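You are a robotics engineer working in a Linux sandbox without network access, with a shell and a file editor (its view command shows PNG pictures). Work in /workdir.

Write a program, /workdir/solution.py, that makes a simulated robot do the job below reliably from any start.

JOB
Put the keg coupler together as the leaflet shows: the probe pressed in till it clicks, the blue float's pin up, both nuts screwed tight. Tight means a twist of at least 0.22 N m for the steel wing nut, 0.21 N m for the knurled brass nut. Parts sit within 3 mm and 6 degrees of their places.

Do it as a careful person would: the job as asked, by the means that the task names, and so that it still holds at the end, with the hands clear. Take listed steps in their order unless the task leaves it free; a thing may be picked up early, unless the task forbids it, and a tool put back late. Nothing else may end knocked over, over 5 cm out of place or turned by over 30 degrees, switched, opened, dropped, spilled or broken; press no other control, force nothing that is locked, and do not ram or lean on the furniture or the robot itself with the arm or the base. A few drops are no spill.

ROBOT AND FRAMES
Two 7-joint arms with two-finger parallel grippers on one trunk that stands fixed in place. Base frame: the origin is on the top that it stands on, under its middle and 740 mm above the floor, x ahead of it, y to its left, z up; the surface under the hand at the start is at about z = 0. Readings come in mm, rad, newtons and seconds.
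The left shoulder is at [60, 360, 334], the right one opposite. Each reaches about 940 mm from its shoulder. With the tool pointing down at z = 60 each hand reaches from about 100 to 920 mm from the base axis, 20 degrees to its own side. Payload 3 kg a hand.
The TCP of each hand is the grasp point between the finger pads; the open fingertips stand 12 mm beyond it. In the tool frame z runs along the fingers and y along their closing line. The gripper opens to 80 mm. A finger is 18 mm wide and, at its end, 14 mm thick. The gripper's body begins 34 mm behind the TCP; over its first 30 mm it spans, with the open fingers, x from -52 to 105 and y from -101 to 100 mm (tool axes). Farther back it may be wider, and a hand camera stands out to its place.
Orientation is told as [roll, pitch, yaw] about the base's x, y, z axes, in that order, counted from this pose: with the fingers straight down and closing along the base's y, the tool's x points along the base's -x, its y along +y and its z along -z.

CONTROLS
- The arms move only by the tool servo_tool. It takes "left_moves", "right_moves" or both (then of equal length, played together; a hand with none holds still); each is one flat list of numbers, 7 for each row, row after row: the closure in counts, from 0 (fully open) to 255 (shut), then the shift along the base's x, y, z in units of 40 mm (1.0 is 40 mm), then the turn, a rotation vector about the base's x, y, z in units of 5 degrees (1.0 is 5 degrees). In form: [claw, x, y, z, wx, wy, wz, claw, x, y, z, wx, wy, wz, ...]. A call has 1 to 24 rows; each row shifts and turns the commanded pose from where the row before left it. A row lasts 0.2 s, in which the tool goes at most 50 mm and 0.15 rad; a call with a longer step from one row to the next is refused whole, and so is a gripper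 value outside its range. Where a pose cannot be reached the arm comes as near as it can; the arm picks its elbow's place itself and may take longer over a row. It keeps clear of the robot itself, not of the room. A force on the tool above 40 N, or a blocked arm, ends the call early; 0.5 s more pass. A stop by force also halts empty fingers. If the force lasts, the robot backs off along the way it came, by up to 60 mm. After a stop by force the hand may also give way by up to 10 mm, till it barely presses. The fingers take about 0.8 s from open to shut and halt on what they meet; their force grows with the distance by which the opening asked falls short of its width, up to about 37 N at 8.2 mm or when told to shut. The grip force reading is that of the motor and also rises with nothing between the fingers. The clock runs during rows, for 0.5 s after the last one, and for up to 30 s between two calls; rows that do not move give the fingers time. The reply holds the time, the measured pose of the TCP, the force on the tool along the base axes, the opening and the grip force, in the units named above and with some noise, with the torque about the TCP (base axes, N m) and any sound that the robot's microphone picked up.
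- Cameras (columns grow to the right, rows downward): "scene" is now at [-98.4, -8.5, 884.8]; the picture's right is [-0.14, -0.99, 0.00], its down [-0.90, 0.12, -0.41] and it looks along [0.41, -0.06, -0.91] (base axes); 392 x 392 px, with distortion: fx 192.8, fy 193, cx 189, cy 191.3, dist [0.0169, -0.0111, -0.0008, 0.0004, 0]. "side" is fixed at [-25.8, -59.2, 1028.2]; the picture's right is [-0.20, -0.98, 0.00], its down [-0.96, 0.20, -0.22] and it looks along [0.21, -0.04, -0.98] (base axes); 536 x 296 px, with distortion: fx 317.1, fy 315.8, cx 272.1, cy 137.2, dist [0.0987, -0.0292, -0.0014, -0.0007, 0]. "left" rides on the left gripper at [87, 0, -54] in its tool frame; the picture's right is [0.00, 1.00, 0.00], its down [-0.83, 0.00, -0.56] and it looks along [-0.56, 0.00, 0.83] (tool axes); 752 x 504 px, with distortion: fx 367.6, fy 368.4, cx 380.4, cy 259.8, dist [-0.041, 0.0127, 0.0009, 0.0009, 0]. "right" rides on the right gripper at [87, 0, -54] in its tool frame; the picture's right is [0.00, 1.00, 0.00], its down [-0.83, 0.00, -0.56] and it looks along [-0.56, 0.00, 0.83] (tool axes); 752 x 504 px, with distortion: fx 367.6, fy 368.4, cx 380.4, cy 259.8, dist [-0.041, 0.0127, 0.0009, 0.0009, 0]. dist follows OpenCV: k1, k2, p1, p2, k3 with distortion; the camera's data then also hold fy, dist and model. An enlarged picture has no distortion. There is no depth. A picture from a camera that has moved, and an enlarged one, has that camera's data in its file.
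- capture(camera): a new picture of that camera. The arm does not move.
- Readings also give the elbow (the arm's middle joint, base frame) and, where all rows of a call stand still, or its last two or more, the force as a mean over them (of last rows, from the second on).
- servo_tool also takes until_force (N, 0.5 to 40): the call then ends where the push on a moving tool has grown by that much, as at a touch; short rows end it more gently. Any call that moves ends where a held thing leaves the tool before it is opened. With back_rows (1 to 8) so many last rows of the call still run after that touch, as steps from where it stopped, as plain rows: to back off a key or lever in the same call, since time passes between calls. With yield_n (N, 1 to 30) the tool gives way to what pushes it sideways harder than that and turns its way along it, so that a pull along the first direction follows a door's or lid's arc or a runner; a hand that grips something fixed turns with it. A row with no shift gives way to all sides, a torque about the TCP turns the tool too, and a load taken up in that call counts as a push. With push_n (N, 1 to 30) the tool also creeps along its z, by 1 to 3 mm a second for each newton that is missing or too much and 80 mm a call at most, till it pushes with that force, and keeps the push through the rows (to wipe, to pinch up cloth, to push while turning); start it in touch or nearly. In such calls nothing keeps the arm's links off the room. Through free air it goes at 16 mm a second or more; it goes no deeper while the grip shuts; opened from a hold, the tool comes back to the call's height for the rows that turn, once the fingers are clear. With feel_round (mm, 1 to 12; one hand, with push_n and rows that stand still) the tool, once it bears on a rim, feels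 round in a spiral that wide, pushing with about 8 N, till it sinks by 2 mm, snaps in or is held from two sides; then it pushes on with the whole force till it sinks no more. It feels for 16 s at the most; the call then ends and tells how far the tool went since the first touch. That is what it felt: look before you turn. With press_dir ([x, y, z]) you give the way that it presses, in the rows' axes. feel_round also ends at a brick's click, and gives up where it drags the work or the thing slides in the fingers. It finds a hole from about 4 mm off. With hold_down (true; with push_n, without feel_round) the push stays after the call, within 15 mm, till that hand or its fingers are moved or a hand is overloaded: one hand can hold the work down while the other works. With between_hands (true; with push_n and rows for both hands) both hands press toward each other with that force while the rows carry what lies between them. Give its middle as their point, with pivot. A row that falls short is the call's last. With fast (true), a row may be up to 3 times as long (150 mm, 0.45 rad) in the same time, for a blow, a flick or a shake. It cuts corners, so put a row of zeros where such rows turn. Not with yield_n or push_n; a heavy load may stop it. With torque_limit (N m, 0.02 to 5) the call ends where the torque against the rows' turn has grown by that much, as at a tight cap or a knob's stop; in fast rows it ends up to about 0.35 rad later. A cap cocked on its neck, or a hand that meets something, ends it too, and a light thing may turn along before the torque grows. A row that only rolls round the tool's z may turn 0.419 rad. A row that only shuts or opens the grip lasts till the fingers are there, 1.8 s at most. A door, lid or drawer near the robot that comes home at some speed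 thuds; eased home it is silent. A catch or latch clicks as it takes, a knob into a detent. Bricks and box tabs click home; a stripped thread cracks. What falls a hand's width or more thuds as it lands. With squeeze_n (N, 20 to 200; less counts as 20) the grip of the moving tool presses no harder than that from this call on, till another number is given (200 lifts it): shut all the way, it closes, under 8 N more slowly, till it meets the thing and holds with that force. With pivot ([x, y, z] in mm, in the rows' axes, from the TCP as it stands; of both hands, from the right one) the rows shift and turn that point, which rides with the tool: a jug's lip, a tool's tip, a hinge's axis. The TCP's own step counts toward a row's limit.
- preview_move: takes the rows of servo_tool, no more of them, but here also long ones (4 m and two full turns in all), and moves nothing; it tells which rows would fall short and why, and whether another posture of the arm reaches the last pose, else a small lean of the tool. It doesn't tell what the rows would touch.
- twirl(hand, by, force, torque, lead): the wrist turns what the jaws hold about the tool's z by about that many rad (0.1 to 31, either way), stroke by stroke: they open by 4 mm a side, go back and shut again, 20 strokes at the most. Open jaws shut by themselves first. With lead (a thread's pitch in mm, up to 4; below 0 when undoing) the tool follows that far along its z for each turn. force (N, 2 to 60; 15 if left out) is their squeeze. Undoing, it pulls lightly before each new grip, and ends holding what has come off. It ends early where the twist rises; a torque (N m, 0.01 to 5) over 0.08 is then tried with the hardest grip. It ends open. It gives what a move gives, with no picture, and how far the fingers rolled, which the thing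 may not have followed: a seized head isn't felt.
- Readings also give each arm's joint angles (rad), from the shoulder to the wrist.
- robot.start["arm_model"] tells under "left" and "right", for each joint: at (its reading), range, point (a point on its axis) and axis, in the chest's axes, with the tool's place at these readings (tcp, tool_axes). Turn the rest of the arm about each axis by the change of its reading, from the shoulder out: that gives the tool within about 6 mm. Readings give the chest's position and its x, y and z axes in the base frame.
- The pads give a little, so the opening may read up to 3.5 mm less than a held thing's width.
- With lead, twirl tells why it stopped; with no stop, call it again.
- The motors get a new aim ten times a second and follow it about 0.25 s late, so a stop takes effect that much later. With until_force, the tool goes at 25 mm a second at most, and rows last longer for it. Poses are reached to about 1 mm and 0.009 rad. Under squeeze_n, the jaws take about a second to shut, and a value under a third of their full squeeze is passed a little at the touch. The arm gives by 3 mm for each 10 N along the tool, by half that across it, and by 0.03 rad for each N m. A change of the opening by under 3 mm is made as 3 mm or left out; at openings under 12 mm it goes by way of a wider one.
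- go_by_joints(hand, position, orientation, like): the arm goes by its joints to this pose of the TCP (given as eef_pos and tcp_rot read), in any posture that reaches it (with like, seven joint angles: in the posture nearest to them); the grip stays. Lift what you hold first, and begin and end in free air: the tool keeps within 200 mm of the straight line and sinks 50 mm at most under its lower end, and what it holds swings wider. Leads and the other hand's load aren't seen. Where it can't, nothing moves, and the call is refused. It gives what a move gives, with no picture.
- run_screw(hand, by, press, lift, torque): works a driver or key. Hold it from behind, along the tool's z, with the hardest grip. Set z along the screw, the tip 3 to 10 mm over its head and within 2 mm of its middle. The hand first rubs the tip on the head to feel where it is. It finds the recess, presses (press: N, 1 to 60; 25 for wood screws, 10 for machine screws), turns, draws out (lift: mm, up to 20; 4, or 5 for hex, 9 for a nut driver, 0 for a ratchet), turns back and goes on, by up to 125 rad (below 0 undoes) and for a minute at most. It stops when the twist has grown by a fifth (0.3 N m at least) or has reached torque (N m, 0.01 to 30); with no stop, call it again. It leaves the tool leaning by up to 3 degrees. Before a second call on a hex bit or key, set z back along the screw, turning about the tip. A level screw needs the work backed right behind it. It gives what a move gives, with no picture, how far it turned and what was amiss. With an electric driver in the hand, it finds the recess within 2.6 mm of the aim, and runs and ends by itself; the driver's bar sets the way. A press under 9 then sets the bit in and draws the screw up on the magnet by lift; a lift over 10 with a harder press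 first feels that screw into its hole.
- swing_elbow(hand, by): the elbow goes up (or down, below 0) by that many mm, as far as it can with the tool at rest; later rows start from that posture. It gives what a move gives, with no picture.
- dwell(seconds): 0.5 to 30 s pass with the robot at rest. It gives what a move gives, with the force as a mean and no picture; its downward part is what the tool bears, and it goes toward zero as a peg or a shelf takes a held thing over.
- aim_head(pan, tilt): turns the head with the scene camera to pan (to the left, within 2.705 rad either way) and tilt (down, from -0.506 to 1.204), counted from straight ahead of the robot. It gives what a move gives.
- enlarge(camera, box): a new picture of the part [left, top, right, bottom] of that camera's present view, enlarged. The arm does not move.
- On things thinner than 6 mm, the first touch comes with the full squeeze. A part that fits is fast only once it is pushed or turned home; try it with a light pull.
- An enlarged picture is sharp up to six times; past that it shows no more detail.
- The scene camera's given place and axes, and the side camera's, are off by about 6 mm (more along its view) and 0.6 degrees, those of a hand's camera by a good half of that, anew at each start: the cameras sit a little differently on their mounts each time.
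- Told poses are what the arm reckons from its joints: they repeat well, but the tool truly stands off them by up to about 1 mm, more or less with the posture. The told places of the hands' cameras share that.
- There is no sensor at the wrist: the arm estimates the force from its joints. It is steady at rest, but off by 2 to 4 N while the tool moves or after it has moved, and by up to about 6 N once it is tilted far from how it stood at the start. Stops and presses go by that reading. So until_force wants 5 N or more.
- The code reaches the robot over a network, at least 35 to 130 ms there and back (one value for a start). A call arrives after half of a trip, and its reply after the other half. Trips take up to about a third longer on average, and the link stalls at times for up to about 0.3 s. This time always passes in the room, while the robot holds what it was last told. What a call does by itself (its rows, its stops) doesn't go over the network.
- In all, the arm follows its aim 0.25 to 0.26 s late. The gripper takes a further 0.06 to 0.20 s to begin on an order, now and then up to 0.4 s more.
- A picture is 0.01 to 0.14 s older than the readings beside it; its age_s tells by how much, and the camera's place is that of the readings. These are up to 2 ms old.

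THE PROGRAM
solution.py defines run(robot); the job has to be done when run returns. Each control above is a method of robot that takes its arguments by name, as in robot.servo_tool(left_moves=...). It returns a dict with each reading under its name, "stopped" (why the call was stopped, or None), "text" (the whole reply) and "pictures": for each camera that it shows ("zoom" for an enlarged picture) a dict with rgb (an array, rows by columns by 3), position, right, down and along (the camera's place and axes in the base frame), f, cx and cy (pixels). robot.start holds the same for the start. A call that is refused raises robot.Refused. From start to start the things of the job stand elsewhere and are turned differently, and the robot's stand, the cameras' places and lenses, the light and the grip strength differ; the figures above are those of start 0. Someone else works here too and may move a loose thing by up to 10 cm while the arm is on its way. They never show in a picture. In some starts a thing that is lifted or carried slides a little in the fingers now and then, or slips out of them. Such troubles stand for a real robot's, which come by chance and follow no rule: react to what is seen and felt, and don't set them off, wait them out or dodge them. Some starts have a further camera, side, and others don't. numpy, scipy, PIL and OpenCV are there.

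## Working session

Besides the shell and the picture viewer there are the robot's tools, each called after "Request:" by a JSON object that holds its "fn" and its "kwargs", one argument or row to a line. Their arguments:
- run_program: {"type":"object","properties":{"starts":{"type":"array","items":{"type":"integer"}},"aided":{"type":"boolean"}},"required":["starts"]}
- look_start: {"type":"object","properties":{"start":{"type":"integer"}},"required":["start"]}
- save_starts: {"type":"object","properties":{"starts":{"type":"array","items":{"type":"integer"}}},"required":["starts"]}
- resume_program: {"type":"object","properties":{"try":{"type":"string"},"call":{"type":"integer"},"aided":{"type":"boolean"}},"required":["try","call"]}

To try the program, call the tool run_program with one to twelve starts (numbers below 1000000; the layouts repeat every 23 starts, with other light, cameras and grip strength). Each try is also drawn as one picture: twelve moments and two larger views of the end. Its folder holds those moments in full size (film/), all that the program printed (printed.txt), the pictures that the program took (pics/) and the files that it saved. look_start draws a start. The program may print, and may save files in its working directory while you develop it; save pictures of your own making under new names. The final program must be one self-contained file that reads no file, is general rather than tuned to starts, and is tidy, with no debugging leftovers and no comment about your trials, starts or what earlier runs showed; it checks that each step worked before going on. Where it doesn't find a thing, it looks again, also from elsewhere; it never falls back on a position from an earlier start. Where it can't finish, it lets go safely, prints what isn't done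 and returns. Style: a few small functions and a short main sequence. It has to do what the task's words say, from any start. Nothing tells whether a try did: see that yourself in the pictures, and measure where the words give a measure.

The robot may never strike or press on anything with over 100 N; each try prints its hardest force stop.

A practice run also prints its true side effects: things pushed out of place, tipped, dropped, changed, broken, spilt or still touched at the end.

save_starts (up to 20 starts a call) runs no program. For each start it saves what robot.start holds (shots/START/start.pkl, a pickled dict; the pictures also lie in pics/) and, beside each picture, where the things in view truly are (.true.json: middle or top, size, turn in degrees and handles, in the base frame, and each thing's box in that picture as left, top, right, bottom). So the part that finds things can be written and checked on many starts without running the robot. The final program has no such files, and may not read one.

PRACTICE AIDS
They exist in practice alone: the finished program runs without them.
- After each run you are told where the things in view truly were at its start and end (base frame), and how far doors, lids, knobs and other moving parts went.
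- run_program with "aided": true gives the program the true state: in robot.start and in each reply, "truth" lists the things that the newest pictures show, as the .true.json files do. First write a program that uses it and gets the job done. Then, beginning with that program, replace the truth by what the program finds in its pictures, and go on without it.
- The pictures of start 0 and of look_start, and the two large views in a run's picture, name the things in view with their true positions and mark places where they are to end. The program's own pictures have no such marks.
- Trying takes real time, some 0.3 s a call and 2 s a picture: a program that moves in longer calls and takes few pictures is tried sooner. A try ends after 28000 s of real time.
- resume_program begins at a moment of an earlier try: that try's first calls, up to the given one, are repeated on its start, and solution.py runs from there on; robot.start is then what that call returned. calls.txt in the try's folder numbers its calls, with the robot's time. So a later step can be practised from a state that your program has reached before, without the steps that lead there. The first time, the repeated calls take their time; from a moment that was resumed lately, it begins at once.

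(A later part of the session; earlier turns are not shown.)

```bash
cd /workdir/dev; ls; wc -l p1.py p2.py p2b.py p3.py p4.py p5.py; cat mk; cat p1.py p2.py
```

```text
ba.py
ba2.py
base.py
e_plan.py
ed.py
fing.py
lib0.py
logs.py
meas.py
meas2.py
meas3.py
mk
mkdata.py
mont.py
old
p1.py
p2.py
p2_old.py
p2b.py
p2b_old.py
p3.py
p3_old.py
p4.py
p5.py
par
refine.py
res
show.py
sim.py
t1.py
tw
x1.py
x_log.py
x_res.py
x_survey.py
x_t1.py
   93 p1.py
  240 p2.py
  107 p2b.py
  248 p3.py
  243 p4.py
  267 p5.py
 1198 total
#!/bin/sh
cd /workdir/dev; cat p1.py p2.py p2b.py p3.py p4.py p5.py "$@" > /workdir/solution.py; python3 -m pyflakes /workdir/solution.py 2>/dev/null; python3 -m py_compile /workdir/solution.py
"""Assembles the keg coupler as its leaflet shows.

The hand cameras are calibrated on the fingers, every part is found by
fitting its outline to pictures, and every move is checked against a model of the surroundings.
Lengths are in mm. A pose is a 4 x 4 matrix; a part's own z runs from its foot to its top.
"""
from collections import namedtuple
from itertools import cycle, product

import cv2
import numpy as np
from scipy.spatial.distance import cdist
from scipy.spatial.transform import Rotation

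UP = np.array([0.0, 0.0, 1.0])
RANDOM = np.random.default_rng(0)


class Trouble(Exception):
    """A step did not go as planned."""


# ---------------------------------------------------------------- geometry

def unit(v):
    return v / (np.linalg.norm(v, axis=-1, keepdims=True) + 1e-12)


def pose(position=(0, 0, 0), rotation=np.eye(3)):
    T = np.eye(4)
    T[:3, :3], T[:3, 3] = rotation, position
    return T


def turn(axis, degrees):
    return Rotation.from_rotvec(np.radians(degrees) * unit(np.asarray(axis, float))).as_matrix()


def apply(T, points):
    return np.asarray(points, float) @ T[:3, :3].T + T[:3, 3]


def shifted(T, shift):
    return pose(T[:3, 3] + shift, T[:3, :3])


def pointing(yaw, pitch=0.0):
    """Tool orientation: fingers down, pitched about their closing line, turned about the vertical."""
    return turn(UP, yaw) @ turn([0, 1, 0], pitch) @ np.diag([-1.0, 1.0, -1.0])


def spokes(angles):
    return np.c_[np.cos(angles), np.sin(angles), 0 * angles]


def dotted(a, b, step):
    count = int(np.linalg.norm(b - a) / step) + 1
    return a + (b - a) * (np.arange(count)[:, None] + 0.5) / count


def corners(low_high):
    return lattice(*np.transpose(low_high))


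def column(a, b, radius, step=15):
    """Balls (x, y, z, radius) along a line."""
    count = int(np.linalg.norm(np.subtract(b, a)) / step) + 2
    return np.c_[np.linspace(a, b, count), np.full(count, radius)]


def lattice(*axes):
    return np.stack(np.meshgrid(*axes), -1).reshape(-1, 3)


def turned(T, degrees, point, axis=UP):
    """The pose after a turn about an axis through a point."""
    return pose(point, turn(axis, degrees)) @ shifted(T, -point)


def spun(T, like, step=0.01):
    """The pose T, turned in steps about its own z till it is most like another."""
    spin = T[:3, :3].T @ like[:3, :3]
    degrees = np.degrees(np.arctan2(spin[1, 0] - spin[0, 1], spin[0, 0] + spin[1, 1]))
    return T @ pose(rotation=turn(UP, step * round(degrees / step)))


def heading(T, axis=0):
    """The direction of one of a pose's axes as seen from above, in degrees."""
    return np.degrees(np.arctan2(T[1, axis], T[0, axis]))


def tilt_of(T):
    return np.degrees(np.arccos(np.clip(T[2, 2], -1, 1)))


# ---------------------------------------------------------------- seeing

def edge_map(image):
    """Each pixel's edge as a vector at twice the edge's angle, and its strength."""
    gx, gy = (cv2.Scharr(image, -1, dx, 1 - dx) / 32 for dx in (1, 0))
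    xx, yy, xy = (cv2.transform(a * b, np.full((1, 3), 1 / 3)) for a, b in ((gx, gx), (gy, gy), (gx, gy)))
    strength = np.sqrt(xx + yy) + 1e-6
    return np.dstack([(xx - yy) / strength, 2 * xy / strength]), strength


def likeness(logs, colour):
    """How near log colours come to a colour: red over green, green over blue, a tolerance and the most green."""
    red, green, blue = np.moveaxis(logs, -1, 0)
    hue = np.exp(((red - green - colour[0]) ** 2 + (green - blue - colour[1]) ** 2) / (-2 * colour[2] ** 2))
    return hue / (1 + np.exp(6 * (green - colour[3])))


class View:
    """A picture with its camera and its edges; what lies behind the covers (boxes' corners) is left out."""

    def __init__(self, picture, camera, covers=()):
        K = np.array([[picture["f"], 0, picture["cx"]], [0, picture.get("fy", picture["f"]), picture["cy"]], [0, 0, 1]])
        rgb = cv2.undistort(picture["rgb"], K, np.array(picture.get("dist", [0] * 5), float))
        self.eye, self.matrix = camera[:3, 3], K @ np.linalg.inv(camera)[:3]
        self.logs = cv2.GaussianBlur(np.log(rgb.astype(np.float32) + 20), (0, 0), 0.7)
        self.edges, strength = edge_map(self.logs)
        self.focal, self.faint = picture["f"], 1.5 * np.median(strength) + 0.004
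        self.open = np.pad(np.ones(np.subtract(strength.shape, 10), np.float32), 5)
        for cover in covers:
            cv2.fillConvexPoly(self.open, cv2.convexHull(np.int32(self.project(cover))), 0)
        self.lines = self.edges * (self.open / (strength + self.faint))[..., None]

    def project(self, points):
        scaled = points @ self.matrix[:, :3].T + self.matrix[:, 3]
        return scaled[..., :2] / np.maximum(scaled[..., 2:], 1)

    def sample(self, image, points):
        return cv2.remap(image, self.project(points).astype(np.float32), None, cv2.INTER_LINEAR)

    def shows(self, points):
        return self.sample(self.open, points[None])[0] > 0.5

    def nearest_edges(self, points, tangents, reach):
        """For points on lines: the direction across, how far along it an edge lies, and how clear that is."""
        normals, pixels = unit(np.cross(tangents, points - self.eye)), self.project(points)
        tx, ty = unit(self.project(points + tangents / 10) - pixels).T
        size = 0.1 / (np.abs(((self.project(points + normals / 10) - pixels) * np.c_[-ty, tx]).sum(1)) + 1e-6)
        spread = max(reach / np.median(size), 1.0)
        steps = np.arange(-int(2 * spread) - 2, int(2 * spread) + 3)
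        edges = self.sample(self.edges, points[:, None] + np.outer(size, steps)[..., None] * normals[:, None])
        profile = (edges * np.c_[ty * ty - tx * tx, -2 * tx * ty][:, None]).sum(2)
        before, here, after = profile[:, :-2], profile[:, 1:-1], profile[:, 2:]
        clear = (here > np.maximum(np.maximum(before, after), 0)) * here ** 2 / (here ** 2 + self.faint ** 2)
        place = steps[1:-1] + np.clip((after - before) / (4 * here - 2 * before - 2 * after + 1e-9), -1, 1)
        clear *= np.exp(-(place / spread) ** 2 / 2)
        best = np.arange(len(points)), (clear * np.abs(here) ** 0.2).argmax(1)
        return normals, place[best] * size, clear[best]


class Shape:
    """A turned body, given by its profile of (radius, height) points, with further rings and lines on it."""

    def __init__(self, profile=((0, 0), (0, 1)), rings=(), lines=(), balls=(), colour=None, core=None, step=0.8):
        profile, self.colour, self.round = np.array(profile, float), colour, not len(lines)
        self.profile, (self.radius, self.length) = profile, profile.max(0)
        self.centre = (profile[:, 1].min() + self.length) / 2 * UP
        skin = [spokes(np.linspace(0, 2 * np.pi, 3 + int(r / step), endpoint=False)) * r + z * UP
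                for a, b in zip(profile, profile[1:]) for r, z in [a, *dotted(a, b, 6 * step)[1:]]]
        self.balls = np.vstack([np.pad(np.vstack(skin), [(0, 0), (0, 1)]), *balls])
        self.size = (np.linalg.norm(self.balls[:, :3] - self.centre, axis=1) + self.balls[:, 3]).max()
        inside = np.zeros((int(self.length * 10) + 20, int(self.radius * 10) + 10), np.uint8)
        cv2.fillPoly(inside, [np.int32(np.round(profile * 10) + [0, 10])], 1)
        self.inside = cv2.erode(inside, np.ones((5, 5))) > 0
        sides = np.diff(profile, axis=0)
        bends = (unit(sides) * np.roll(unit(sides), 1, axis=0)).sum(1) < 0.9
        edges = []
        for radius, height in [*profile[:-1][bends & (profile[:-1, 0] > 0)], *rings]:
            out = spokes(np.linspace(0, 2 * np.pi, 8 + int(5 * radius / step), endpoint=False))
            edges.append(np.stack([out * radius + height * UP, np.cross(UP, out)], 1))
        for line in lines:
            for a, b in zip(np.array(line[:-1], float), np.array(line[1:], float)):
                edges.append([[point, unit(b - a)] for point in dotted(a, b, step)])
        self.edges = np.concatenate(edges)
        self.flanks = np.array([[*point, side[0] / side[1]] for corner, side in zip(profile, sides)
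                                if side[1] > 0.5 and corner[0] > 0
                                for point in dotted(corner, corner + side, step)]).reshape(-1, 3)
        if core is None and colour:
            z, r = RANDOM.permutation(np.argwhere(self.inside))[:40].T / 10
            core = spokes(np.arange(40) * 2.4) * 0.7 * r[:, None] + np.outer(z - 1, UP)
        self.core, self.crown = core, self

    def middle(self, T):
        return apply(T, self.centre)

    def solid(self, T):
        return np.c_[apply(T, self.balls[:, :3]), self.balls[:, 3]]

    def outline(self, T, eye):
        """The points and directions of the edges that an eye sees of this shape at pose T."""
        eye, (r, z, slope), edges = (eye - T[:3, 3]) @ T[:3, :3], self.flanks.T, [self.edges]
        cosine = (r + slope * (eye[2] - z)) / (np.hypot(*eye[:2]) + 1e-6)
        for side in (-1, 1):
            out = spokes(np.arctan2(eye[1], eye[0]) + side * np.arccos(np.clip(cosine, -1, 1)))
            limb = np.stack([out * r[:, None] + np.outer(z, UP), unit(out * slope[:, None] + UP)], 1)
            edges.append(limb[np.abs(cosine) < 1])
        points, tangents = np.concatenate(edges).transpose(1, 0, 2)
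        ways = np.arange(0.7, self.length + 2 * self.radius, 0.7 + self.length / 50)
        rays = points[:, None] + unit(eye - points)[:, None] * ways[:, None]
        rows = np.clip(rays[..., 2] * 10 + 10.5, 0, len(self.inside) - 1).astype(int)
        columns = np.minimum(np.hypot(rays[..., 0], rays[..., 1]) * 10 + 0.5, self.inside.shape[1] - 1).astype(int)
        seen = ~self.inside[rows, columns].any(1)
        return apply(T, points[seen]), tangents[seen] @ T[:3, :3].T

    def painted(self, T, views):
        """How much of the shape at pose T shows its colour."""
        if self.colour is None:
            return 1.0
        core = apply(T, self.core)
        marks = [likeness(view.sample(view.logs, core[None])[0], self.colour)[view.shows(core)] for view in views]
        return np.concatenate([[0], *marks]).mean()


def fit(shape, T, views, freedom, reach=1.5):
    """Moves the pose till the outline lies on the views' edges; also tells which share of it then does.

    Each row of freedom is a shift and a turn about the shape's middle by which the pose may be off.
    """
    freedom, moved, share = np.array(freedom, float), np.zeros(len(freedom)), 0.0
    for reach in np.geomspace(reach, 0.1, 9):
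        middle, found = shape.middle(T), [np.zeros((0, 8))]
        for view in views:
            points, tangents = shape.outline(T, view.eye)
            shown = view.shows(points)
            if shown.any():
                normals, offsets, clear = view.nearest_edges(points[shown], tangents[shown], reach)
                found.append(np.c_[normals, np.cross(points[shown] - middle, normals), offsets, clear])
        found = np.vstack(found)
        if len(found) < 12:
            return T, 0.0
        J, offsets, clear, step = found[:, :6] @ freedom.T, found[:, 6], found[:, 7], 0 * moved
        noise = np.median(np.abs(offsets[clear >= np.median(clear)])) + 0.03
        for scale in (3, 1.5, 1):
            weights = clear / ((scale * noise) ** 2 + (offsets - J @ step) ** 2) / 10
            step = np.linalg.solve((J.T * weights) @ J + np.eye(len(step)), (J.T * weights) @ offsets - moved)
        moved, (shift, spin), share = moved + step, (step @ freedom).reshape(2, 3), clear.sum() / (len(clear) + 10)
        T = pose(middle + shift, Rotation.from_rotvec(spin).as_matrix()) @ shifted(T, -middle)
    return T, share


def best_fit(shape, starts, views, freedom, reach=1.5):
    """Of the fits from these poses the one that shows best in outline and colour, and its score."""
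    fits = [fit(shape, T, views, freedom, reach) for T in starts]
    return max(((T, share * shape.painted(T, views) ** 0.5) for T, share in fits), key=lambda found: found[1])


def search(shape, starts, shifts, views, step):
    """These poses, each at the shift (they are step mm apart) where its outline meets most edges; the best first."""
    scores = np.zeros((len(starts), len(shifts)))
    for view in views:
        blur = 0.5 * step * view.focal / np.linalg.norm(shape.middle(starts[0]) - view.eye)
        lines = cv2.GaussianBlur(view.lines, (0, 0), blur)
        for score, T in zip(scores, starts):
            points, tangents = (a[np.linspace(0, len(a) - 1, 120).astype(int)] for a in shape.outline(T, view.eye))
            tx, ty = unit(view.project(points + tangents / 10) - view.project(points)).T
            found = view.sample(lines, points + shifts[:, None]).reshape(len(shifts), -1)
            score += found @ np.c_[ty * ty - tx * tx, -2 * tx * ty].ravel()
    return [shifted(starts[k], shifts[scores[k].argmax()]) for k in np.argsort(-scores.max(1))]


def locate(shape, T, views, span):
    """A resting part's pose within span mm of a guess, however it is turned, and a score of how well it shows."""
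    upright, across = abs(T[2, 2]) > 0.95, np.linspace(-span, span, 21)
    starts = [turned(T, yaw, shape.middle(T)) for yaw in range(0, 360, 360 if upright and shape.round else 6)]
    starts = search(shape, starts, lattice(across, across, [0]), views, span / 10)[:6]
    freedom = np.diag([3, 3, 1 if views[1:] else 0.1, 0, 0, 0.1] if upright else [3, 3, 3, 0.05, 0.05, 0.1])
    return best_fit(shape, [T, *starts], views, freedom, 1 + span / 15)


class Overview:
    """Several views laid over each other as seen from above, level by level."""

    def __init__(self, views, low, high, step=1.5):
        self.views, self.low, self.step, self.levels = views, low, step, {}
        self.grid = np.dstack(np.meshgrid(*(np.arange(a, b, step) for a, b in zip(low, high)), [0.0]))

    def outside(self, T, x, y):
        return (np.abs(apply(np.linalg.inv(T), self.grid))[..., :2] > [x, y]).any(-1)

    def level(self, z, colour):
        """The views' mean edges at height z, or their mean likeness to a colour."""
        if (z, colour) not in self.levels:
            total, count = 0, 0.4
            for view in self.views:
                warp = view.matrix @ [[self.step, 0, self.low[0]], [0, self.step, self.low[1]], [0, 0, z], [0, 0, 1]]
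                logs, shown = (cv2.warpPerspective(image, warp, self.grid.shape[1::-1], flags=cv2.WARP_INVERSE_MAP + 1)
                               for image in (view.logs, view.open))
                if colour:
                    marks = likeness(logs, colour)[None]
                else:
                    edges, strength = edge_map(logs)
                    marks = cv2.GaussianBlur(edges / (strength + 0.04)[..., None], (0, 0), 0.7).transpose(2, 0, 1)
                total, count = total + marks * shown, count + shown
            self.levels[z, colour] = np.ascontiguousarray(total / count)
        return self.levels[z, colour]

    def match(self, points, weights, colour=None):
        """The weighted mean of the levels at these points, for each shift of them across the table."""
        total = np.zeros(self.grid.shape[:2], np.float32)
        for (x, y, z), weight in zip(np.round(points / [self.step, self.step, 2]).astype(int), weights.tolist()):
            (rows, to_rows), (columns, to_columns) = (
                [slice(max(d, 0), max(size + min(d, 0), 0)) for d in (shift, -shift)]
                for shift, size in zip((y, x), total.shape))
            for marks, factor in zip(self.level(2 * z, colour), weight):
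                total[to_rows, to_columns] += marks[rows, columns] * factor
        return np.maximum(total, 0) / len(points)

    def guesses(self, shape, rests, count, free=True):
        """The poses at which the shape, in one of its ways to rest, best matches in outline and colour."""
        scores = []
        for T in rests:
            points, tangents = shape.outline(T, 5000 * UP)
            flat = np.flatnonzero(np.abs(tangents[:, 2]) < 0.95)
            chosen = flat[np.linspace(0, len(flat) - 1, 60).astype(int)]
            tx, ty = unit(tangents[chosen, :2]).T
            scores.append(free * (self.match(points[chosen], np.c_[ty * ty - tx * tx, -2 * tx * ty]) + 0.06))
            if shape.colour:
                ways, middle = spokes(np.arange(25) * np.pi / 12), shape.middle(T)
                rim = points[(points @ ways.T).argmax(0)] * [1, 1, 0] + 7 * ways + middle[2] * UP
                rim = np.vstack([dotted(a, b, 2) for a, b in zip(rim, rim[1:])])
                samples = np.vstack([apply(T, shape.core[:12]), rim[np.arange(12) * len(rim) // 12]])
                scores[-1] *= self.match(samples, np.repeat([[1], [-0.7]], 12, 0), shape.colour) ** 2
        scores, found, apart = np.array(scores), [], int(max(10, shape.length / 4, shape.radius) / self.step)
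        for _ in range(count):
            k, y, x = np.unravel_index(scores.argmax(), scores.shape)
            found.append(shifted(rests[k], self.grid[y, x]))
            alike = [abs(T[2, 2] - rests[k][2, 2]) < 0.2 for T in rests]
            scores[alike, max(y - apart, 0):y + apart + 1, max(x - apart, 0):x + apart + 1] = -1
        return found
```

```bash
cd /workdir/dev; cat p2b.py p3.py
```

```text
# ---------------------------------------------------------------- the things

GREY, BLACK, BLUE = (0.06, 0.05, 0.14, 9), (0.04, 0.03, 0.16, 4.6), (-0.2, -0.33, 0.19, 9)
RED, BRASS = (0.9, 0.08, 0.25, 9), (0.25, 0.65, 0.2, 9)


class Part(Shape):
    """A part to be fitted. It rests at one of its tilts, or upright in a holder with its foot at the socket height.

    Holds are the places on its axis where it can be gripped, as (height, width, cost); depth tells how far past the
    TCP such a place comes to lie. Once the part is fitted only its crown shows, from the sunk height up.
    """

    def __init__(self, name, profile, holds, depth, tilts, socket=None, sunk=0, soft=False, **looks):
        super().__init__(profile, **looks)
        self.name, self.holds, self.depth, self.tilts, self.socket, self.soft = name, holds, depth, tilts, socket, soft
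        if sunk:
            self.crown = Shape(np.maximum(profile, [0, sunk]), colour=self.colour)

    def resting(self, tilt):
        """Poses on the table at this tilt, with the middle over the origin."""
        r, z = self.profile.T
        T = pose(rotation=turn([0, 1, 0], tilt))
        T = shifted(T, -self.middle(T) * [1, 1, 0] - (z * T[2, 2] - r * T[0, 2]).min() * UP)
        count = 1 if self.round and tilt % 180 == 0 else 12 + int(self.length / 2.5)
        return [turned(T, yaw, 0 * UP) for yaw in np.arange(count) * 360 / count]


def box(x, y, z, middle=(0, 0)):
    return [(middle[0] + x * a, middle[1] + y * b, z) for a, b in ((1, 1), (-1, 1), (-1, -1), (1, -1), (1, 1))]


def circle(radius, centre):
    return spokes(np.linspace(0, 2 * np.pi, 25)) * radius + centre


def slab(low, high, radius):
    """Balls that fill a level rectangle."""
    inner = [np.linspace(a + radius, b - radius, int((b - a) / 7)) for a, b in zip(low[:2], high)]
    return np.pad(lattice(*inner, low[2:]), [(0, 0), (0, 1)], constant_values=radius)


def finger_covers(width):
    pad = corners([[-9, width / 2, -6.5], [9, width / 2 + 14.5, 11]])
    shank = np.vstack([corners([[-10, 8, -8], [10, 15, -6]]), corners([[-11, 22, -34], [11, 32, -34]])]) + [0, width / 2, 0]
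    return [part * [1, side, 1] for part in (pad, shank) for side in (1, -1)]


FINGER_EDGES = np.array([
    [[7, 0.5, 10.3], [7, 7.8, 10.52]], [[8.85, 9.49, 4], [8.85, 9.47, -6]], [[9.05, 14.22, 4], [8.95, 14.37, -6]],
    [[9.27, 17.15, -9.23], [10.4, 24.41, -21.76]], [[7.7, 8.04, -6.65], [-7.8, 8.04, -6.65]],
    [[-9.11, 8.85, -7.95], [-9.6, 12.62, -14.55]], [[-9, 0.42, -5.93], [-9, 7.21, -6.12]],
    [[-8.67, 0.02, -1.5], [-8.7, 0.08, -6]]])
PROBE = Part("steel probe",
             [(0, 8), (4, 8), (4, 0), (8.5, 0), (10, 1.5), (10, 56), (14, 56), (14, 62), (11, 62), (11.1, 83.4), (10.1, 84),
              (9.6, 82.8), (9.6, 81.7), (7, 81.7), (6.3, 80.8), (6.3, 60), (0, 60)],
             holds=[(73, 22, 0), (81, 22, 2), (59, 28, 3), (45, 20, 7), (33, 20, 8), (21, 20, 9), (9, 20, 10)],
             depth=3, tilts=(86, 0), sunk=56, rings=[(10.1, z) for z in (13, 15, 39, 41)], colour=GREY, step=1.2)
FLOAT = Part("blue float", [(0, 0), (4, 0), (5.7, 2.7), (5.7, 19), (3.2, 23.1), (3.2, 26), (0, 26)],
             holds=[(16, 11.4, 0), (8, 11.4, 9)], depth=5, tilts=(0, 90), colour=BLUE)
FLOAT.crown = Shape([(0, 29), (6.3, 29), (6.3, 31), (0, 31)], colour=BLUE)    # the probe's mouth, blue once the float is in
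SEAL = Part("black seal", [(5.3, 0), (9, 0), (9, 5), (5.3, 5), (4.5, 4.2), (4.5, 0.8), (5.3, 0)],
            holds=[(2.5, 18, 0)], depth=11.6, tilts=(0,), socket=25, soft=True, colour=BLACK,
            core=spokes(np.arange(24) * 2.4) * 7 + 4.5 * UP)
STEEL_TAIL = Part("steel hose tail",
                  [(3, 0), (4, 0), (4, 3.9), (9.8, 3.9), (9.8, 6.9), (4.4, 6.9), (4.4, 23), (5, 23), (4.1, 30), (5, 30),
                   (4.1, 37), (5, 37), (4.1, 44), (3, 44), (3, 0)],
                  holds=[(30, 10, 0), (38, 10, 2), (5, 19.6, 9)], depth=3, tilts=(98, 180), socket=21, sunk=3.9, colour=GREY)
WING_NUT = Part("steel wing nut",
                [(11.5, 0), (14, 0), (15, 0.8), (15, 16.5), (14, 17.5), (5.6, 17.5), (5.6, 14.8), (11.5, 14.8), (11.5, 0)],
                holds=[(11, 30, 0)], depth=7, tilts=(0, 180),
                lines=[[(x * a, 2.2 * b, z) for x, z in ((15.5, 16.5), (23.5, 20.5), (27, 20.5), (28.4, 18), (26.6, 6.3),
                                                         (22.3, 4.6), (15.5, 3))] for a in (1, -1) for b in (1, -1)],
                balls=[column([-26, 0, z], [26, 0, z], 2.5, 4) for z in (7, 12, 18)], colour=GREY)
VALVE = Part("red valve",
             [(0, 0), (2.5, 0), (5.8, 7), (5.8, 15), (9.5, 15), (9.5, 20), (5.2, 20), (4.5, 19.4), (4.5, 13), (0, 13)],
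             holds=[(17.5, 19, 0), (9, 11.6, 9)], depth=9, tilts=(0, 180, 65), sunk=15, soft=True, colour=RED)
BRASS_TAIL = Part("brass hose tail",
                  [(2.6, 0), (4, 0), (4, 4), (9.8, 4), (9.8, 7), (4, 7), (4, 16.5), (4.6, 16.5), (3.7, 23.5), (4.6, 23.5),
                   (3.7, 30.5), (4.6, 30.5), (3.7, 37.5), (2.6, 37.5), (2.6, 0)],
                  holds=[(25, 9.2, 0), (32, 9.2, 2), (5, 19.6, 9)], depth=3, tilts=(100, 180), socket=21, sunk=4, colour=BRASS)
BRASS_NUT = Part("knurled brass nut",
                 [(11.5, 0), (14.5, 0), (15.5, 0.8), (15.5, 18.5), (14.5, 19.5), (5.2, 19.5), (5.2, 16.8), (11.5, 16.8), (11.5, 0)],
                 holds=[(12, 31, 0)], depth=7, tilts=(0, 180, 90), colour=BRASS)
PARTS = [PROBE, FLOAT, SEAL, STEEL_TAIL, WING_NUT, VALVE, BRASS_TAIL, BRASS_NUT]
BORE = Shape([(10.5, 74), (19, 74), (19, 94.3), (17.5, 96), (11.5, 96), (10.5, 94.6), (10.5, 74)], colour=GREY)
PORT = Shape([(6.3, 66), (12.6, 66), (12.6, 72), (10.8, 72), (10.8, 88.5), (10.2, 90), (7.4, 90), (6.3, 89), (6.3, 66)], colour=GREY)
Seat = namedtuple("Seat", "socket base height home", defaults=(None,))    # heights of the foot: put in, and made fast
SEATS = {PROBE: Seat(BORE, BORE, 41.5, 40), FLOAT: Seat(BORE, PROBE, 90), SEAL: Seat(BORE, PROBE, 122),
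         STEEL_TAIL: Seat(BORE, SEAL, 123), WING_NUT: Seat(BORE, STEEL_TAIL, 121, 115.5), VALVE: Seat(PORT, PORT, 75),
         BRASS_TAIL: Seat(PORT, VALVE, 91), BRASS_NUT: Seat(PORT, BRASS_TAIL, 87.5, 82)}
COUPLER = Shape([(0, 8), (33, 8), (33, 30), (19, 40), (19, 94.8), (17.8, 96), (11.6, 96), (10.5, 95), (10.5, 60), (0, 60)],
                lines=[box(58, 80, 8, (0, -4)), circle(10.2, (0, -60, 90)), circle(6.8, (0, -60, 90))],
                balls=[slab([-58, -84, 5], [58, 76, 5], 3), column([0, 45, 81], [0, 108, 74], 11.5, 6),
                       column([0, -20, 52], [0, -60, 52], 10, 6), column([0, -60, 52], [0, -60, 79], 12.5, 4),
                       column([-20, 0, 62], [-48, 0, 62], 11, 6),
                       *[column([x, 25, 78], end, 6, 5) for x in (-23, 23) for end in ([x, -13, 82], [0, 42, 81])]],
                colour=GREY, core=np.array(box(45, 65, 8)[:4] * 3), step=2)
HOLDERS = [Shape(lines=[box(75, 25, 14)], balls=[slab([-75, -25, 12], [75, 25, 12], 2), slab([-75, -25, 5], [75, 25, 5], 2)],
                 colour=GREY, core=np.vstack([box(x, 16, 14)[:4] for x in (60, 35, 10)]), step=2) for _ in range(2)]
POST = Shape([(0, 0), (21, 0), (21, 300), (0, 300)], lines=[box(34, 35, 0)],
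             balls=[column([0, 0, 0], [0, 0, 900], 25)], colour=GREY, step=4)
LEAFLET = Shape(lines=[[(56, -210, 265), (-93, -210, 1), (-93, 210, 1), (56, 210, 265)]],
                balls=[column([-83, y, 0], [66, y, 260], 14) for y in range(-200, 201, 20)],
                colour=GREY, core=lattice([-82], np.linspace(-190, 190, 12), [20]), step=5)

# ---------------------------------------------------------------- arms

CAMERA_MOUNT = pose([87, 0, -54], np.array([[0, 1, 0], [-0.8267, 0, -0.5626], [-0.5626, 0, 0.8267]]).T)
HAND_BOXES = np.array([                       # low and high corners in the tool frame
    [[-21, -103, -135], [21, 103, -34]],      # body
    [[-52, -17, -85], [-21, 17, -45]],        # box on its back
    [[70, -16, -84], [108, 16, -47]],         # camera
    [[21, -6, -100], [70, 6, -72]],           # camera arm
    [[-45, -45, -290], [45, 45, -98]],        # wrist
    [[-25, -92, -175], [25, 92, -135]]], float)
FINGER_BOXES = np.array([[[-9, -1, -12], [9, 16, 9.5]], [[-6.5, -1, 9], [6.5, 16, 12]],
                         [[-11, 4, -34], [11, 27, -12]]], float)
MAST = np.vstack([column([0, 0, 70], [-170, 0, 850], 25, 25), column([-70, 0, 20], [0, 0, 20], 60, 35),
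                  *[column([-30, y, 75], [58, y, 75], 22) for y in (-12, 12)]])
SIDE_WALL, BACK_WALL = 520, 700
PITCH = 1.81                                  # of both threads
PARKED = np.array([0, -0.9, 0, 2.1, 0, 1.95, -0.8])


def hand_boxes(width):
    finger = FINGER_BOXES + [0, width / 2, 0]
    return np.concatenate([finger, np.sort(finger * [1, -1, 1], axis=1), HAND_BOXES])


def box_gaps(boxes, balls):
    """The least gap between boxes and balls."""
    outside = np.maximum(np.maximum(boxes[:, 0] - balls[:, None, :3], balls[:, None, :3] - boxes[:, 1]), 0)
    return (np.sqrt(np.einsum("ijk,ijk->ij", outside, outside)) - balls[:, 3:]).min(initial=60)


def hand_gaps(tools, width, balls, load=()):
    """For each tool pose, the least gap between the hand with its load and the balls, the table or the wall."""
    boxes, gaps = np.array([*hand_boxes(width), *load]), []
    middle, half = boxes.mean(1), np.ptp(boxes, axis=1) / 2
    for T in tools:
        local = np.c_[(balls[:, :3] - T[:3, 3]) @ T[:3, :3], balls[:, 3]]
        near = (np.abs(local[:, :3] - [28, 0, -115]) - local[:, 3:] < [140, 135, 225]).all(1)
        table = T[2, 3] + middle @ T[2, :3] - half @ np.abs(T[2, :3])
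        wall = SIDE_WALL - T[1, 3] - middle @ T[1, :3] - half @ np.abs(T[1, :3])
        gaps.append(min(box_gaps(boxes, local[near]), wall.min(), table[6:].min(), 6 * table[:6].min() + 8))
    return np.array(gaps)


class Chain:
    """Kinematics of one arm, for many postures at once."""

    def __init__(self, model, chest):
        self.rest, self.axes = np.array(model["at"]), unit(np.array(model["axis"]))
        self.points = np.array(model["point"]) + chest
        self.low, self.high = (np.array(model["range"]) + [0.1, -0.1]).T
        axes = Rotation.from_matrix(np.array(model["tool_axes"]).T).as_matrix()
        self.tool = pose(np.array(model["tcp"]) + chest, axes)

    def forward(self, q):
        """Tool poses, and the joints' places and axes."""
        T, points, axes = np.tile(np.eye(4), (len(q), 1, 1)), [], []
        for point, axis, angle in zip(self.points, self.axes, (q - self.rest).T):
            points.append(T[:, :3, :3] @ point + T[:, :3, 3])
            axes.append(T[:, :3, :3] @ axis)
            T[:, :3, :3] = T[:, :3, :3] @ Rotation.from_rotvec(np.outer(angle, axis)).as_matrix()
            T[:, :3, 3] = points[-1] - T[:, :3, :3] @ point
        return T @ self.tool, np.stack(points, 1), np.stack(axes, 1)

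    def inverse(self, tools, q, steps=30):
        """Postures near q for these tool poses, and whether they reach them."""
        for _ in range(steps):
            T, points, axes = self.forward(q)
            spin = Rotation.from_matrix(tools[:, :3, :3] @ T[:, :3, :3].transpose(0, 2, 1)).as_rotvec()
            error = np.c_[(tools - T)[:, :3, 3] / 300, spin]
            J = np.concatenate([np.cross(axes, T[:, None, :3, 3] - points) / 300, axes], 2)
            J *= np.where((q <= self.low) | (q >= self.high), 0.3, 1.0)[..., None]
            step = (J @ np.linalg.solve(J.transpose(0, 2, 1) @ J + 0.002 * np.eye(6), error[..., None]))[..., 0]
            q = np.clip(q + step / np.maximum(1, 2 * np.abs(step).max(1, keepdims=True)), self.low, self.high)
        return q, np.linalg.norm(error, axis=1) < 0.004

    def strain(self, q):
        """A cost for postures near the joints' limits, or with a straight wrist or twisted arm."""
        room = np.minimum(q - self.low, self.high - q)
        return (np.maximum(0.4 - room, 0).sum(1) + np.maximum(0.4 - np.abs(q[:, 5]), 0)) * 3 + (q[:, [2, 4]] ** 2).sum(1) * 0.3

    def links(self, q):
        """Balls that cover the arm from the shoulder to the wrist."""
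        _, points, axes = self.forward(q)
        shoulder, upper, elbow, wrist, hand = (points[:, j] for j in (1, 2, 3, 5, 6))
        balls = [(shoulder + axes[:, 1] * s, 85) for s in (-65, 65)] + [(shoulder + (upper - shoulder) * t, 72) for t in (0.6, 1)]
        balls += [(elbow + axes[:, 3] * s, 65) for s in (-50, 50)]
        balls += [(elbow + (wrist - elbow) * t, 70) for t in (0.25, 0.5)]
        balls += [(elbow + (wrist - elbow) * t + axes[:, 5] * s, 52) for t in (0.75, 1.0) for s in (-65, 0, 65)]
        balls += [(hand, 50)]
        return np.stack([np.c_[centre, np.full(len(q), radius)] for centre, radius in balls], 1)

    def link_gaps(self, q, balls):
        links = self.links(q)[:, 2:]
        gaps = [(cdist(arm[:, :3], balls[:, :3]) - arm[:, 3:] - balls[:, 3]).min() for arm in links]
        walls = np.minimum([BACK_WALL, SIDE_WALL] - links[..., :2], links[..., 2:3]) - links[..., 3:]
        return np.minimum(gaps, walls.min((1, 2)))


class Hand:
    """One arm with its gripper and camera."""

    def __init__(self, robot, name):
        self.robot, self.name, self.side = robot, name, 1 if name == "left" else -1
        self.chain = Chain(robot.start["arm_model"][name], np.array(robot.start["chest position"]))
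        self.foot = column([60, 360 * self.side, 0], [60, 360 * self.side, 330], 103, 55)
        self.lens, self.mount = robot.start["pictures"].get(name), CAMERA_MOUNT
        self.opening, self.part, self.grip, self.bias, self.refuge = 80, None, None, None, None
        self.read(robot.start)

    def read(self, reply):
        angles = Rotation.from_euler("xyz", reply[self.name + "_tcp_rot"]).as_matrix()
        self.tool = pose(reply[self.name + "_eef_pos"], angles @ pointing(0))
        self.q = np.array(reply[self.name + "_joint angles"])
        self.width, self.text = reply[self.name + "_width"], reply["text"]
        self.twist = -np.dot(reply[self.name + "_moment"], self.tool[:3, 2])
        return reply["stopped"]

    def holds(self):
        """Whether something may be between the fingers; their opening does not tell that of a soft part."""
        return self.width > self.opening + 3 or self.part is not None and self.part.soft

    def load(self):
        """The box round the held part, if there is one."""
        if self.part is None:
            return []
        balls = self.part.solid(self.grip)
        return [[(balls[:, :3] - balls[:, 3:]).min(0), (balls[:, :3] + balls[:, 3:]).max(0)]]

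    def body(self, q):
        """The whole arm in a posture as balls, for the other arm to keep clear of."""
        hand = apply(self.chain.forward(q[None])[0][0], [*lattice([0], [-70, 0, 70], [-20, -90]), [80, 0, -65]])
        return np.vstack([self.foot, self.chain.links(q[None])[0], np.c_[hand, np.full(len(hand), 55)]])

    def move(self, shift=0 * UP, spin=0 * UP, step=30, rests=0, **limits):
        """Shifts and turns (a vector in degrees) in rows of at most step mm, then rests; tells if a limit ended it."""
        claw, most = 255 * (1 - self.opening / 80), 20 if limits.get("fast") else 7
        count = int(min(24 - rests, np.ceil(max(np.linalg.norm(shift) / step, np.linalg.norm(spin) / most))))
        rows = [claw, *shift / 40 / max(count, 1), *spin / 5 / max(count, 1)] * count + [claw, 0, 0, 0, 0, 0, 0] * rests
        stopped = self.read(self.robot.servo_tool(**{self.name + "_moves": [float(v) for v in rows or [claw] + [0] * 6]}, **limits))
        if stopped and "asked" not in stopped:
            raise Trouble(stopped)
        return bool(stopped)

    def servo(self, target, **options):
        """Moves straight from the measured pose to a target."""
        spin = Rotation.from_matrix(target[:3, :3] @ self.tool[:3, :3].T).as_rotvec(degrees=True)
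        return self.move(target[:3, 3] - self.tool[:3, 3], spin, **options)

    def screw(self, degrees, **options):
        """Turns clockwise about the vertical and sinks by as much as a nut does."""
        return self.move(-degrees / 360 * PITCH * UP, -degrees * UP, **options)

    def withdraw(self):
        """Leaves a narrow place the way the hand came in."""
        if self.refuge is not None and np.linalg.norm(self.refuge - self.tool[:3, 3]) > 4:
            self.servo(pose(self.refuge, self.tool[:3, :3]), step=10, rests=1)

    def open(self, width):
        self.opening = width
        self.move(rests=2)

    def picture(self, box=None):
        if box is None:
            return self.robot.capture(camera=self.name)["pictures"][self.name]
        return self.robot.enlarge(camera=self.name, box=[int(v) for v in box])["pictures"]["zoom"]

    def look(self, point=None, radius=0):
        """A view from the hand: the whole picture, or an enlarged one of a ball round a point."""
        camera, box, lens = self.tool @ self.mount, None, self.lens
        if point is not None:
            x, y, z = apply(np.linalg.inv(camera), point)
            half = np.clip(1.1 * lens["f"] * radius / z, 42, 250) * np.array([1.5, 1])
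            centre = np.clip([lens["cx"] + lens["f"] * x / z, lens["cy"] + lens["f"] * y / z], half, [752, 504] - half)
            box = [*centre - half, *centre + half]
        return View(self.picture(box), camera, [apply(self.tool, cover) for cover in finger_covers(self.width)])

    def calibrate(self):
        """Finds how the camera really sits on the hand, from the edges of the open fingers."""
        views = [View(self.picture(box), CAMERA_MOUNT) for box in ([20, 336, 271, 504], [490, 336, 741, 504])]
        finger = FINGER_EDGES + [0, self.width / 2, 0]
        fingers, across = Shape(lines=[*finger, *finger * [1, -1, 1]], step=0.7), np.arange(-8, 8.1, 0.5)
        starts = [pose(CAMERA_MOUNT[:3, 2] * along) for along in np.arange(-9, 9.1, 1.5)]
        starts = search(fingers, starts, lattice(across, across, [0]) @ CAMERA_MOUNT[:3, :3].T, views, 0.5)
        T, score = best_fit(fingers, starts[:3], views, np.diag([3, 3, 3, 0.005, 0.005, 0.005]))
        if score > 0.6:
            self.mount = np.linalg.inv(T) @ CAMERA_MOUNT

    def postures(self, tools, balls):
        """For each tool pose the best posture and its cost, which is infinite where there is none."""
        shoulders = (0.5, 0.2, 0), (0, 0.2, 0.7), (1.1, 0.2, -0.6), (0, -0.5, 0.8), (0.9, -0.6, 0), (0.3, -0.9, 1.2)
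        seeds = [[*shoulder, 2.3, 0, 1.0, roll] for shoulder in shoulders for roll in (-2.2, 0.6)]
        q, reached = self.chain.inverse(np.repeat(tools, len(seeds), 0), np.tile(seeds, (len(tools), 1)))
        gaps = np.full(len(q), -1.0)
        if reached.any():
            gaps[reached] = self.chain.link_gaps(q[reached], balls)
        cost = self.chain.strain(q) + np.maximum(60 - gaps, 0) / 12 + np.linalg.norm(q - self.q, axis=1) / 4
        cost = np.where(gaps > 5, cost, np.inf).reshape(len(tools), -1)
        return q.reshape(len(tools), -1, 7)[np.arange(len(tools)), cost.argmin(1)], cost.min(1)

    def route(self, goal, balls, direct):
        """Postures that lead to the goal through free air; ways are grown from both ends till two meet."""
        def gaps(q):
            tools = self.chain.forward(q)[0]
            return np.minimum(hand_gaps(tools, self.width, around, load), self.chain.link_gaps(q, balls)), tools[:, 2, 3]

        def free(a, b):
            for count in (4, 2 + int(np.abs(b - a).max() * 20)):
                q = np.linspace(a, b, count)
                room, heights = gaps(q)
                needed = (end_gaps - 1 + 40 * np.abs(q[:, None] - ends).max(2)).min(1, initial=30)
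                if (room < needed).any() or heights.min() < end_heights.min() - 10:
                    return False
            return True

        around, ends, load = np.vstack([balls, self.foot]), np.array([self.q, goal]), self.load()
        (end_gaps, end_heights), trees = gaps(ends), ([[self.q]], [[goal]])
        if direct and free(*ends):
            return [goal]
        for spread in np.linspace(0.15, 0.9, 600):
            via = self.q + (goal - self.q) * RANDOM.random() + spread * RANDOM.normal(size=7)
            via, met = np.clip(via, self.chain.low, self.chain.high), []
            for tree in trees:
                way = min(tree, key=lambda way: np.linalg.norm(way[-1] - via) + len(way) / 2)
                if free(way[-1], via):
                    tree.append(way + [via])
                    met.append(way)
            if len(met) == 2:
                return [*met[0][1:], via, *met[1][::-1]]
        raise Trouble("no free way for the %s arm" % self.name)

    def travel(self, target, goal, balls):
        """Goes by the joints to a tool pose in the given posture, by another route where the robot refuses one."""
        for refusals in range(5):
            stops, self.refuge = [self.q], None
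            for q in self.route(goal, balls, direct=not refusals):
                stops += list(np.linspace(stops[-1], q, 2 + int(np.abs(q - stops[-1])[:6].max() / 0.9))[1:])
            try:
                for q, T in zip(stops[1:], [*self.chain.forward(np.array(stops))[0][1:-1], target]):
                    angles = Rotation.from_matrix(T[:3, :3] @ pointing(0).T).as_euler("xyz")
                    if self.read(self.robot.go_by_joints(hand=self.name, position=T[:3, 3].tolist(),
                                                         orientation=angles.tolist(), like=q.tolist())):
                        raise Trouble("the %s arm was stopped on its way" % self.name)
            except self.robot.Refused:
                continue
            self.refuge = target[:3, 3]
            return
        raise Trouble("the robot finds no way for the %s arm" % self.name)
```

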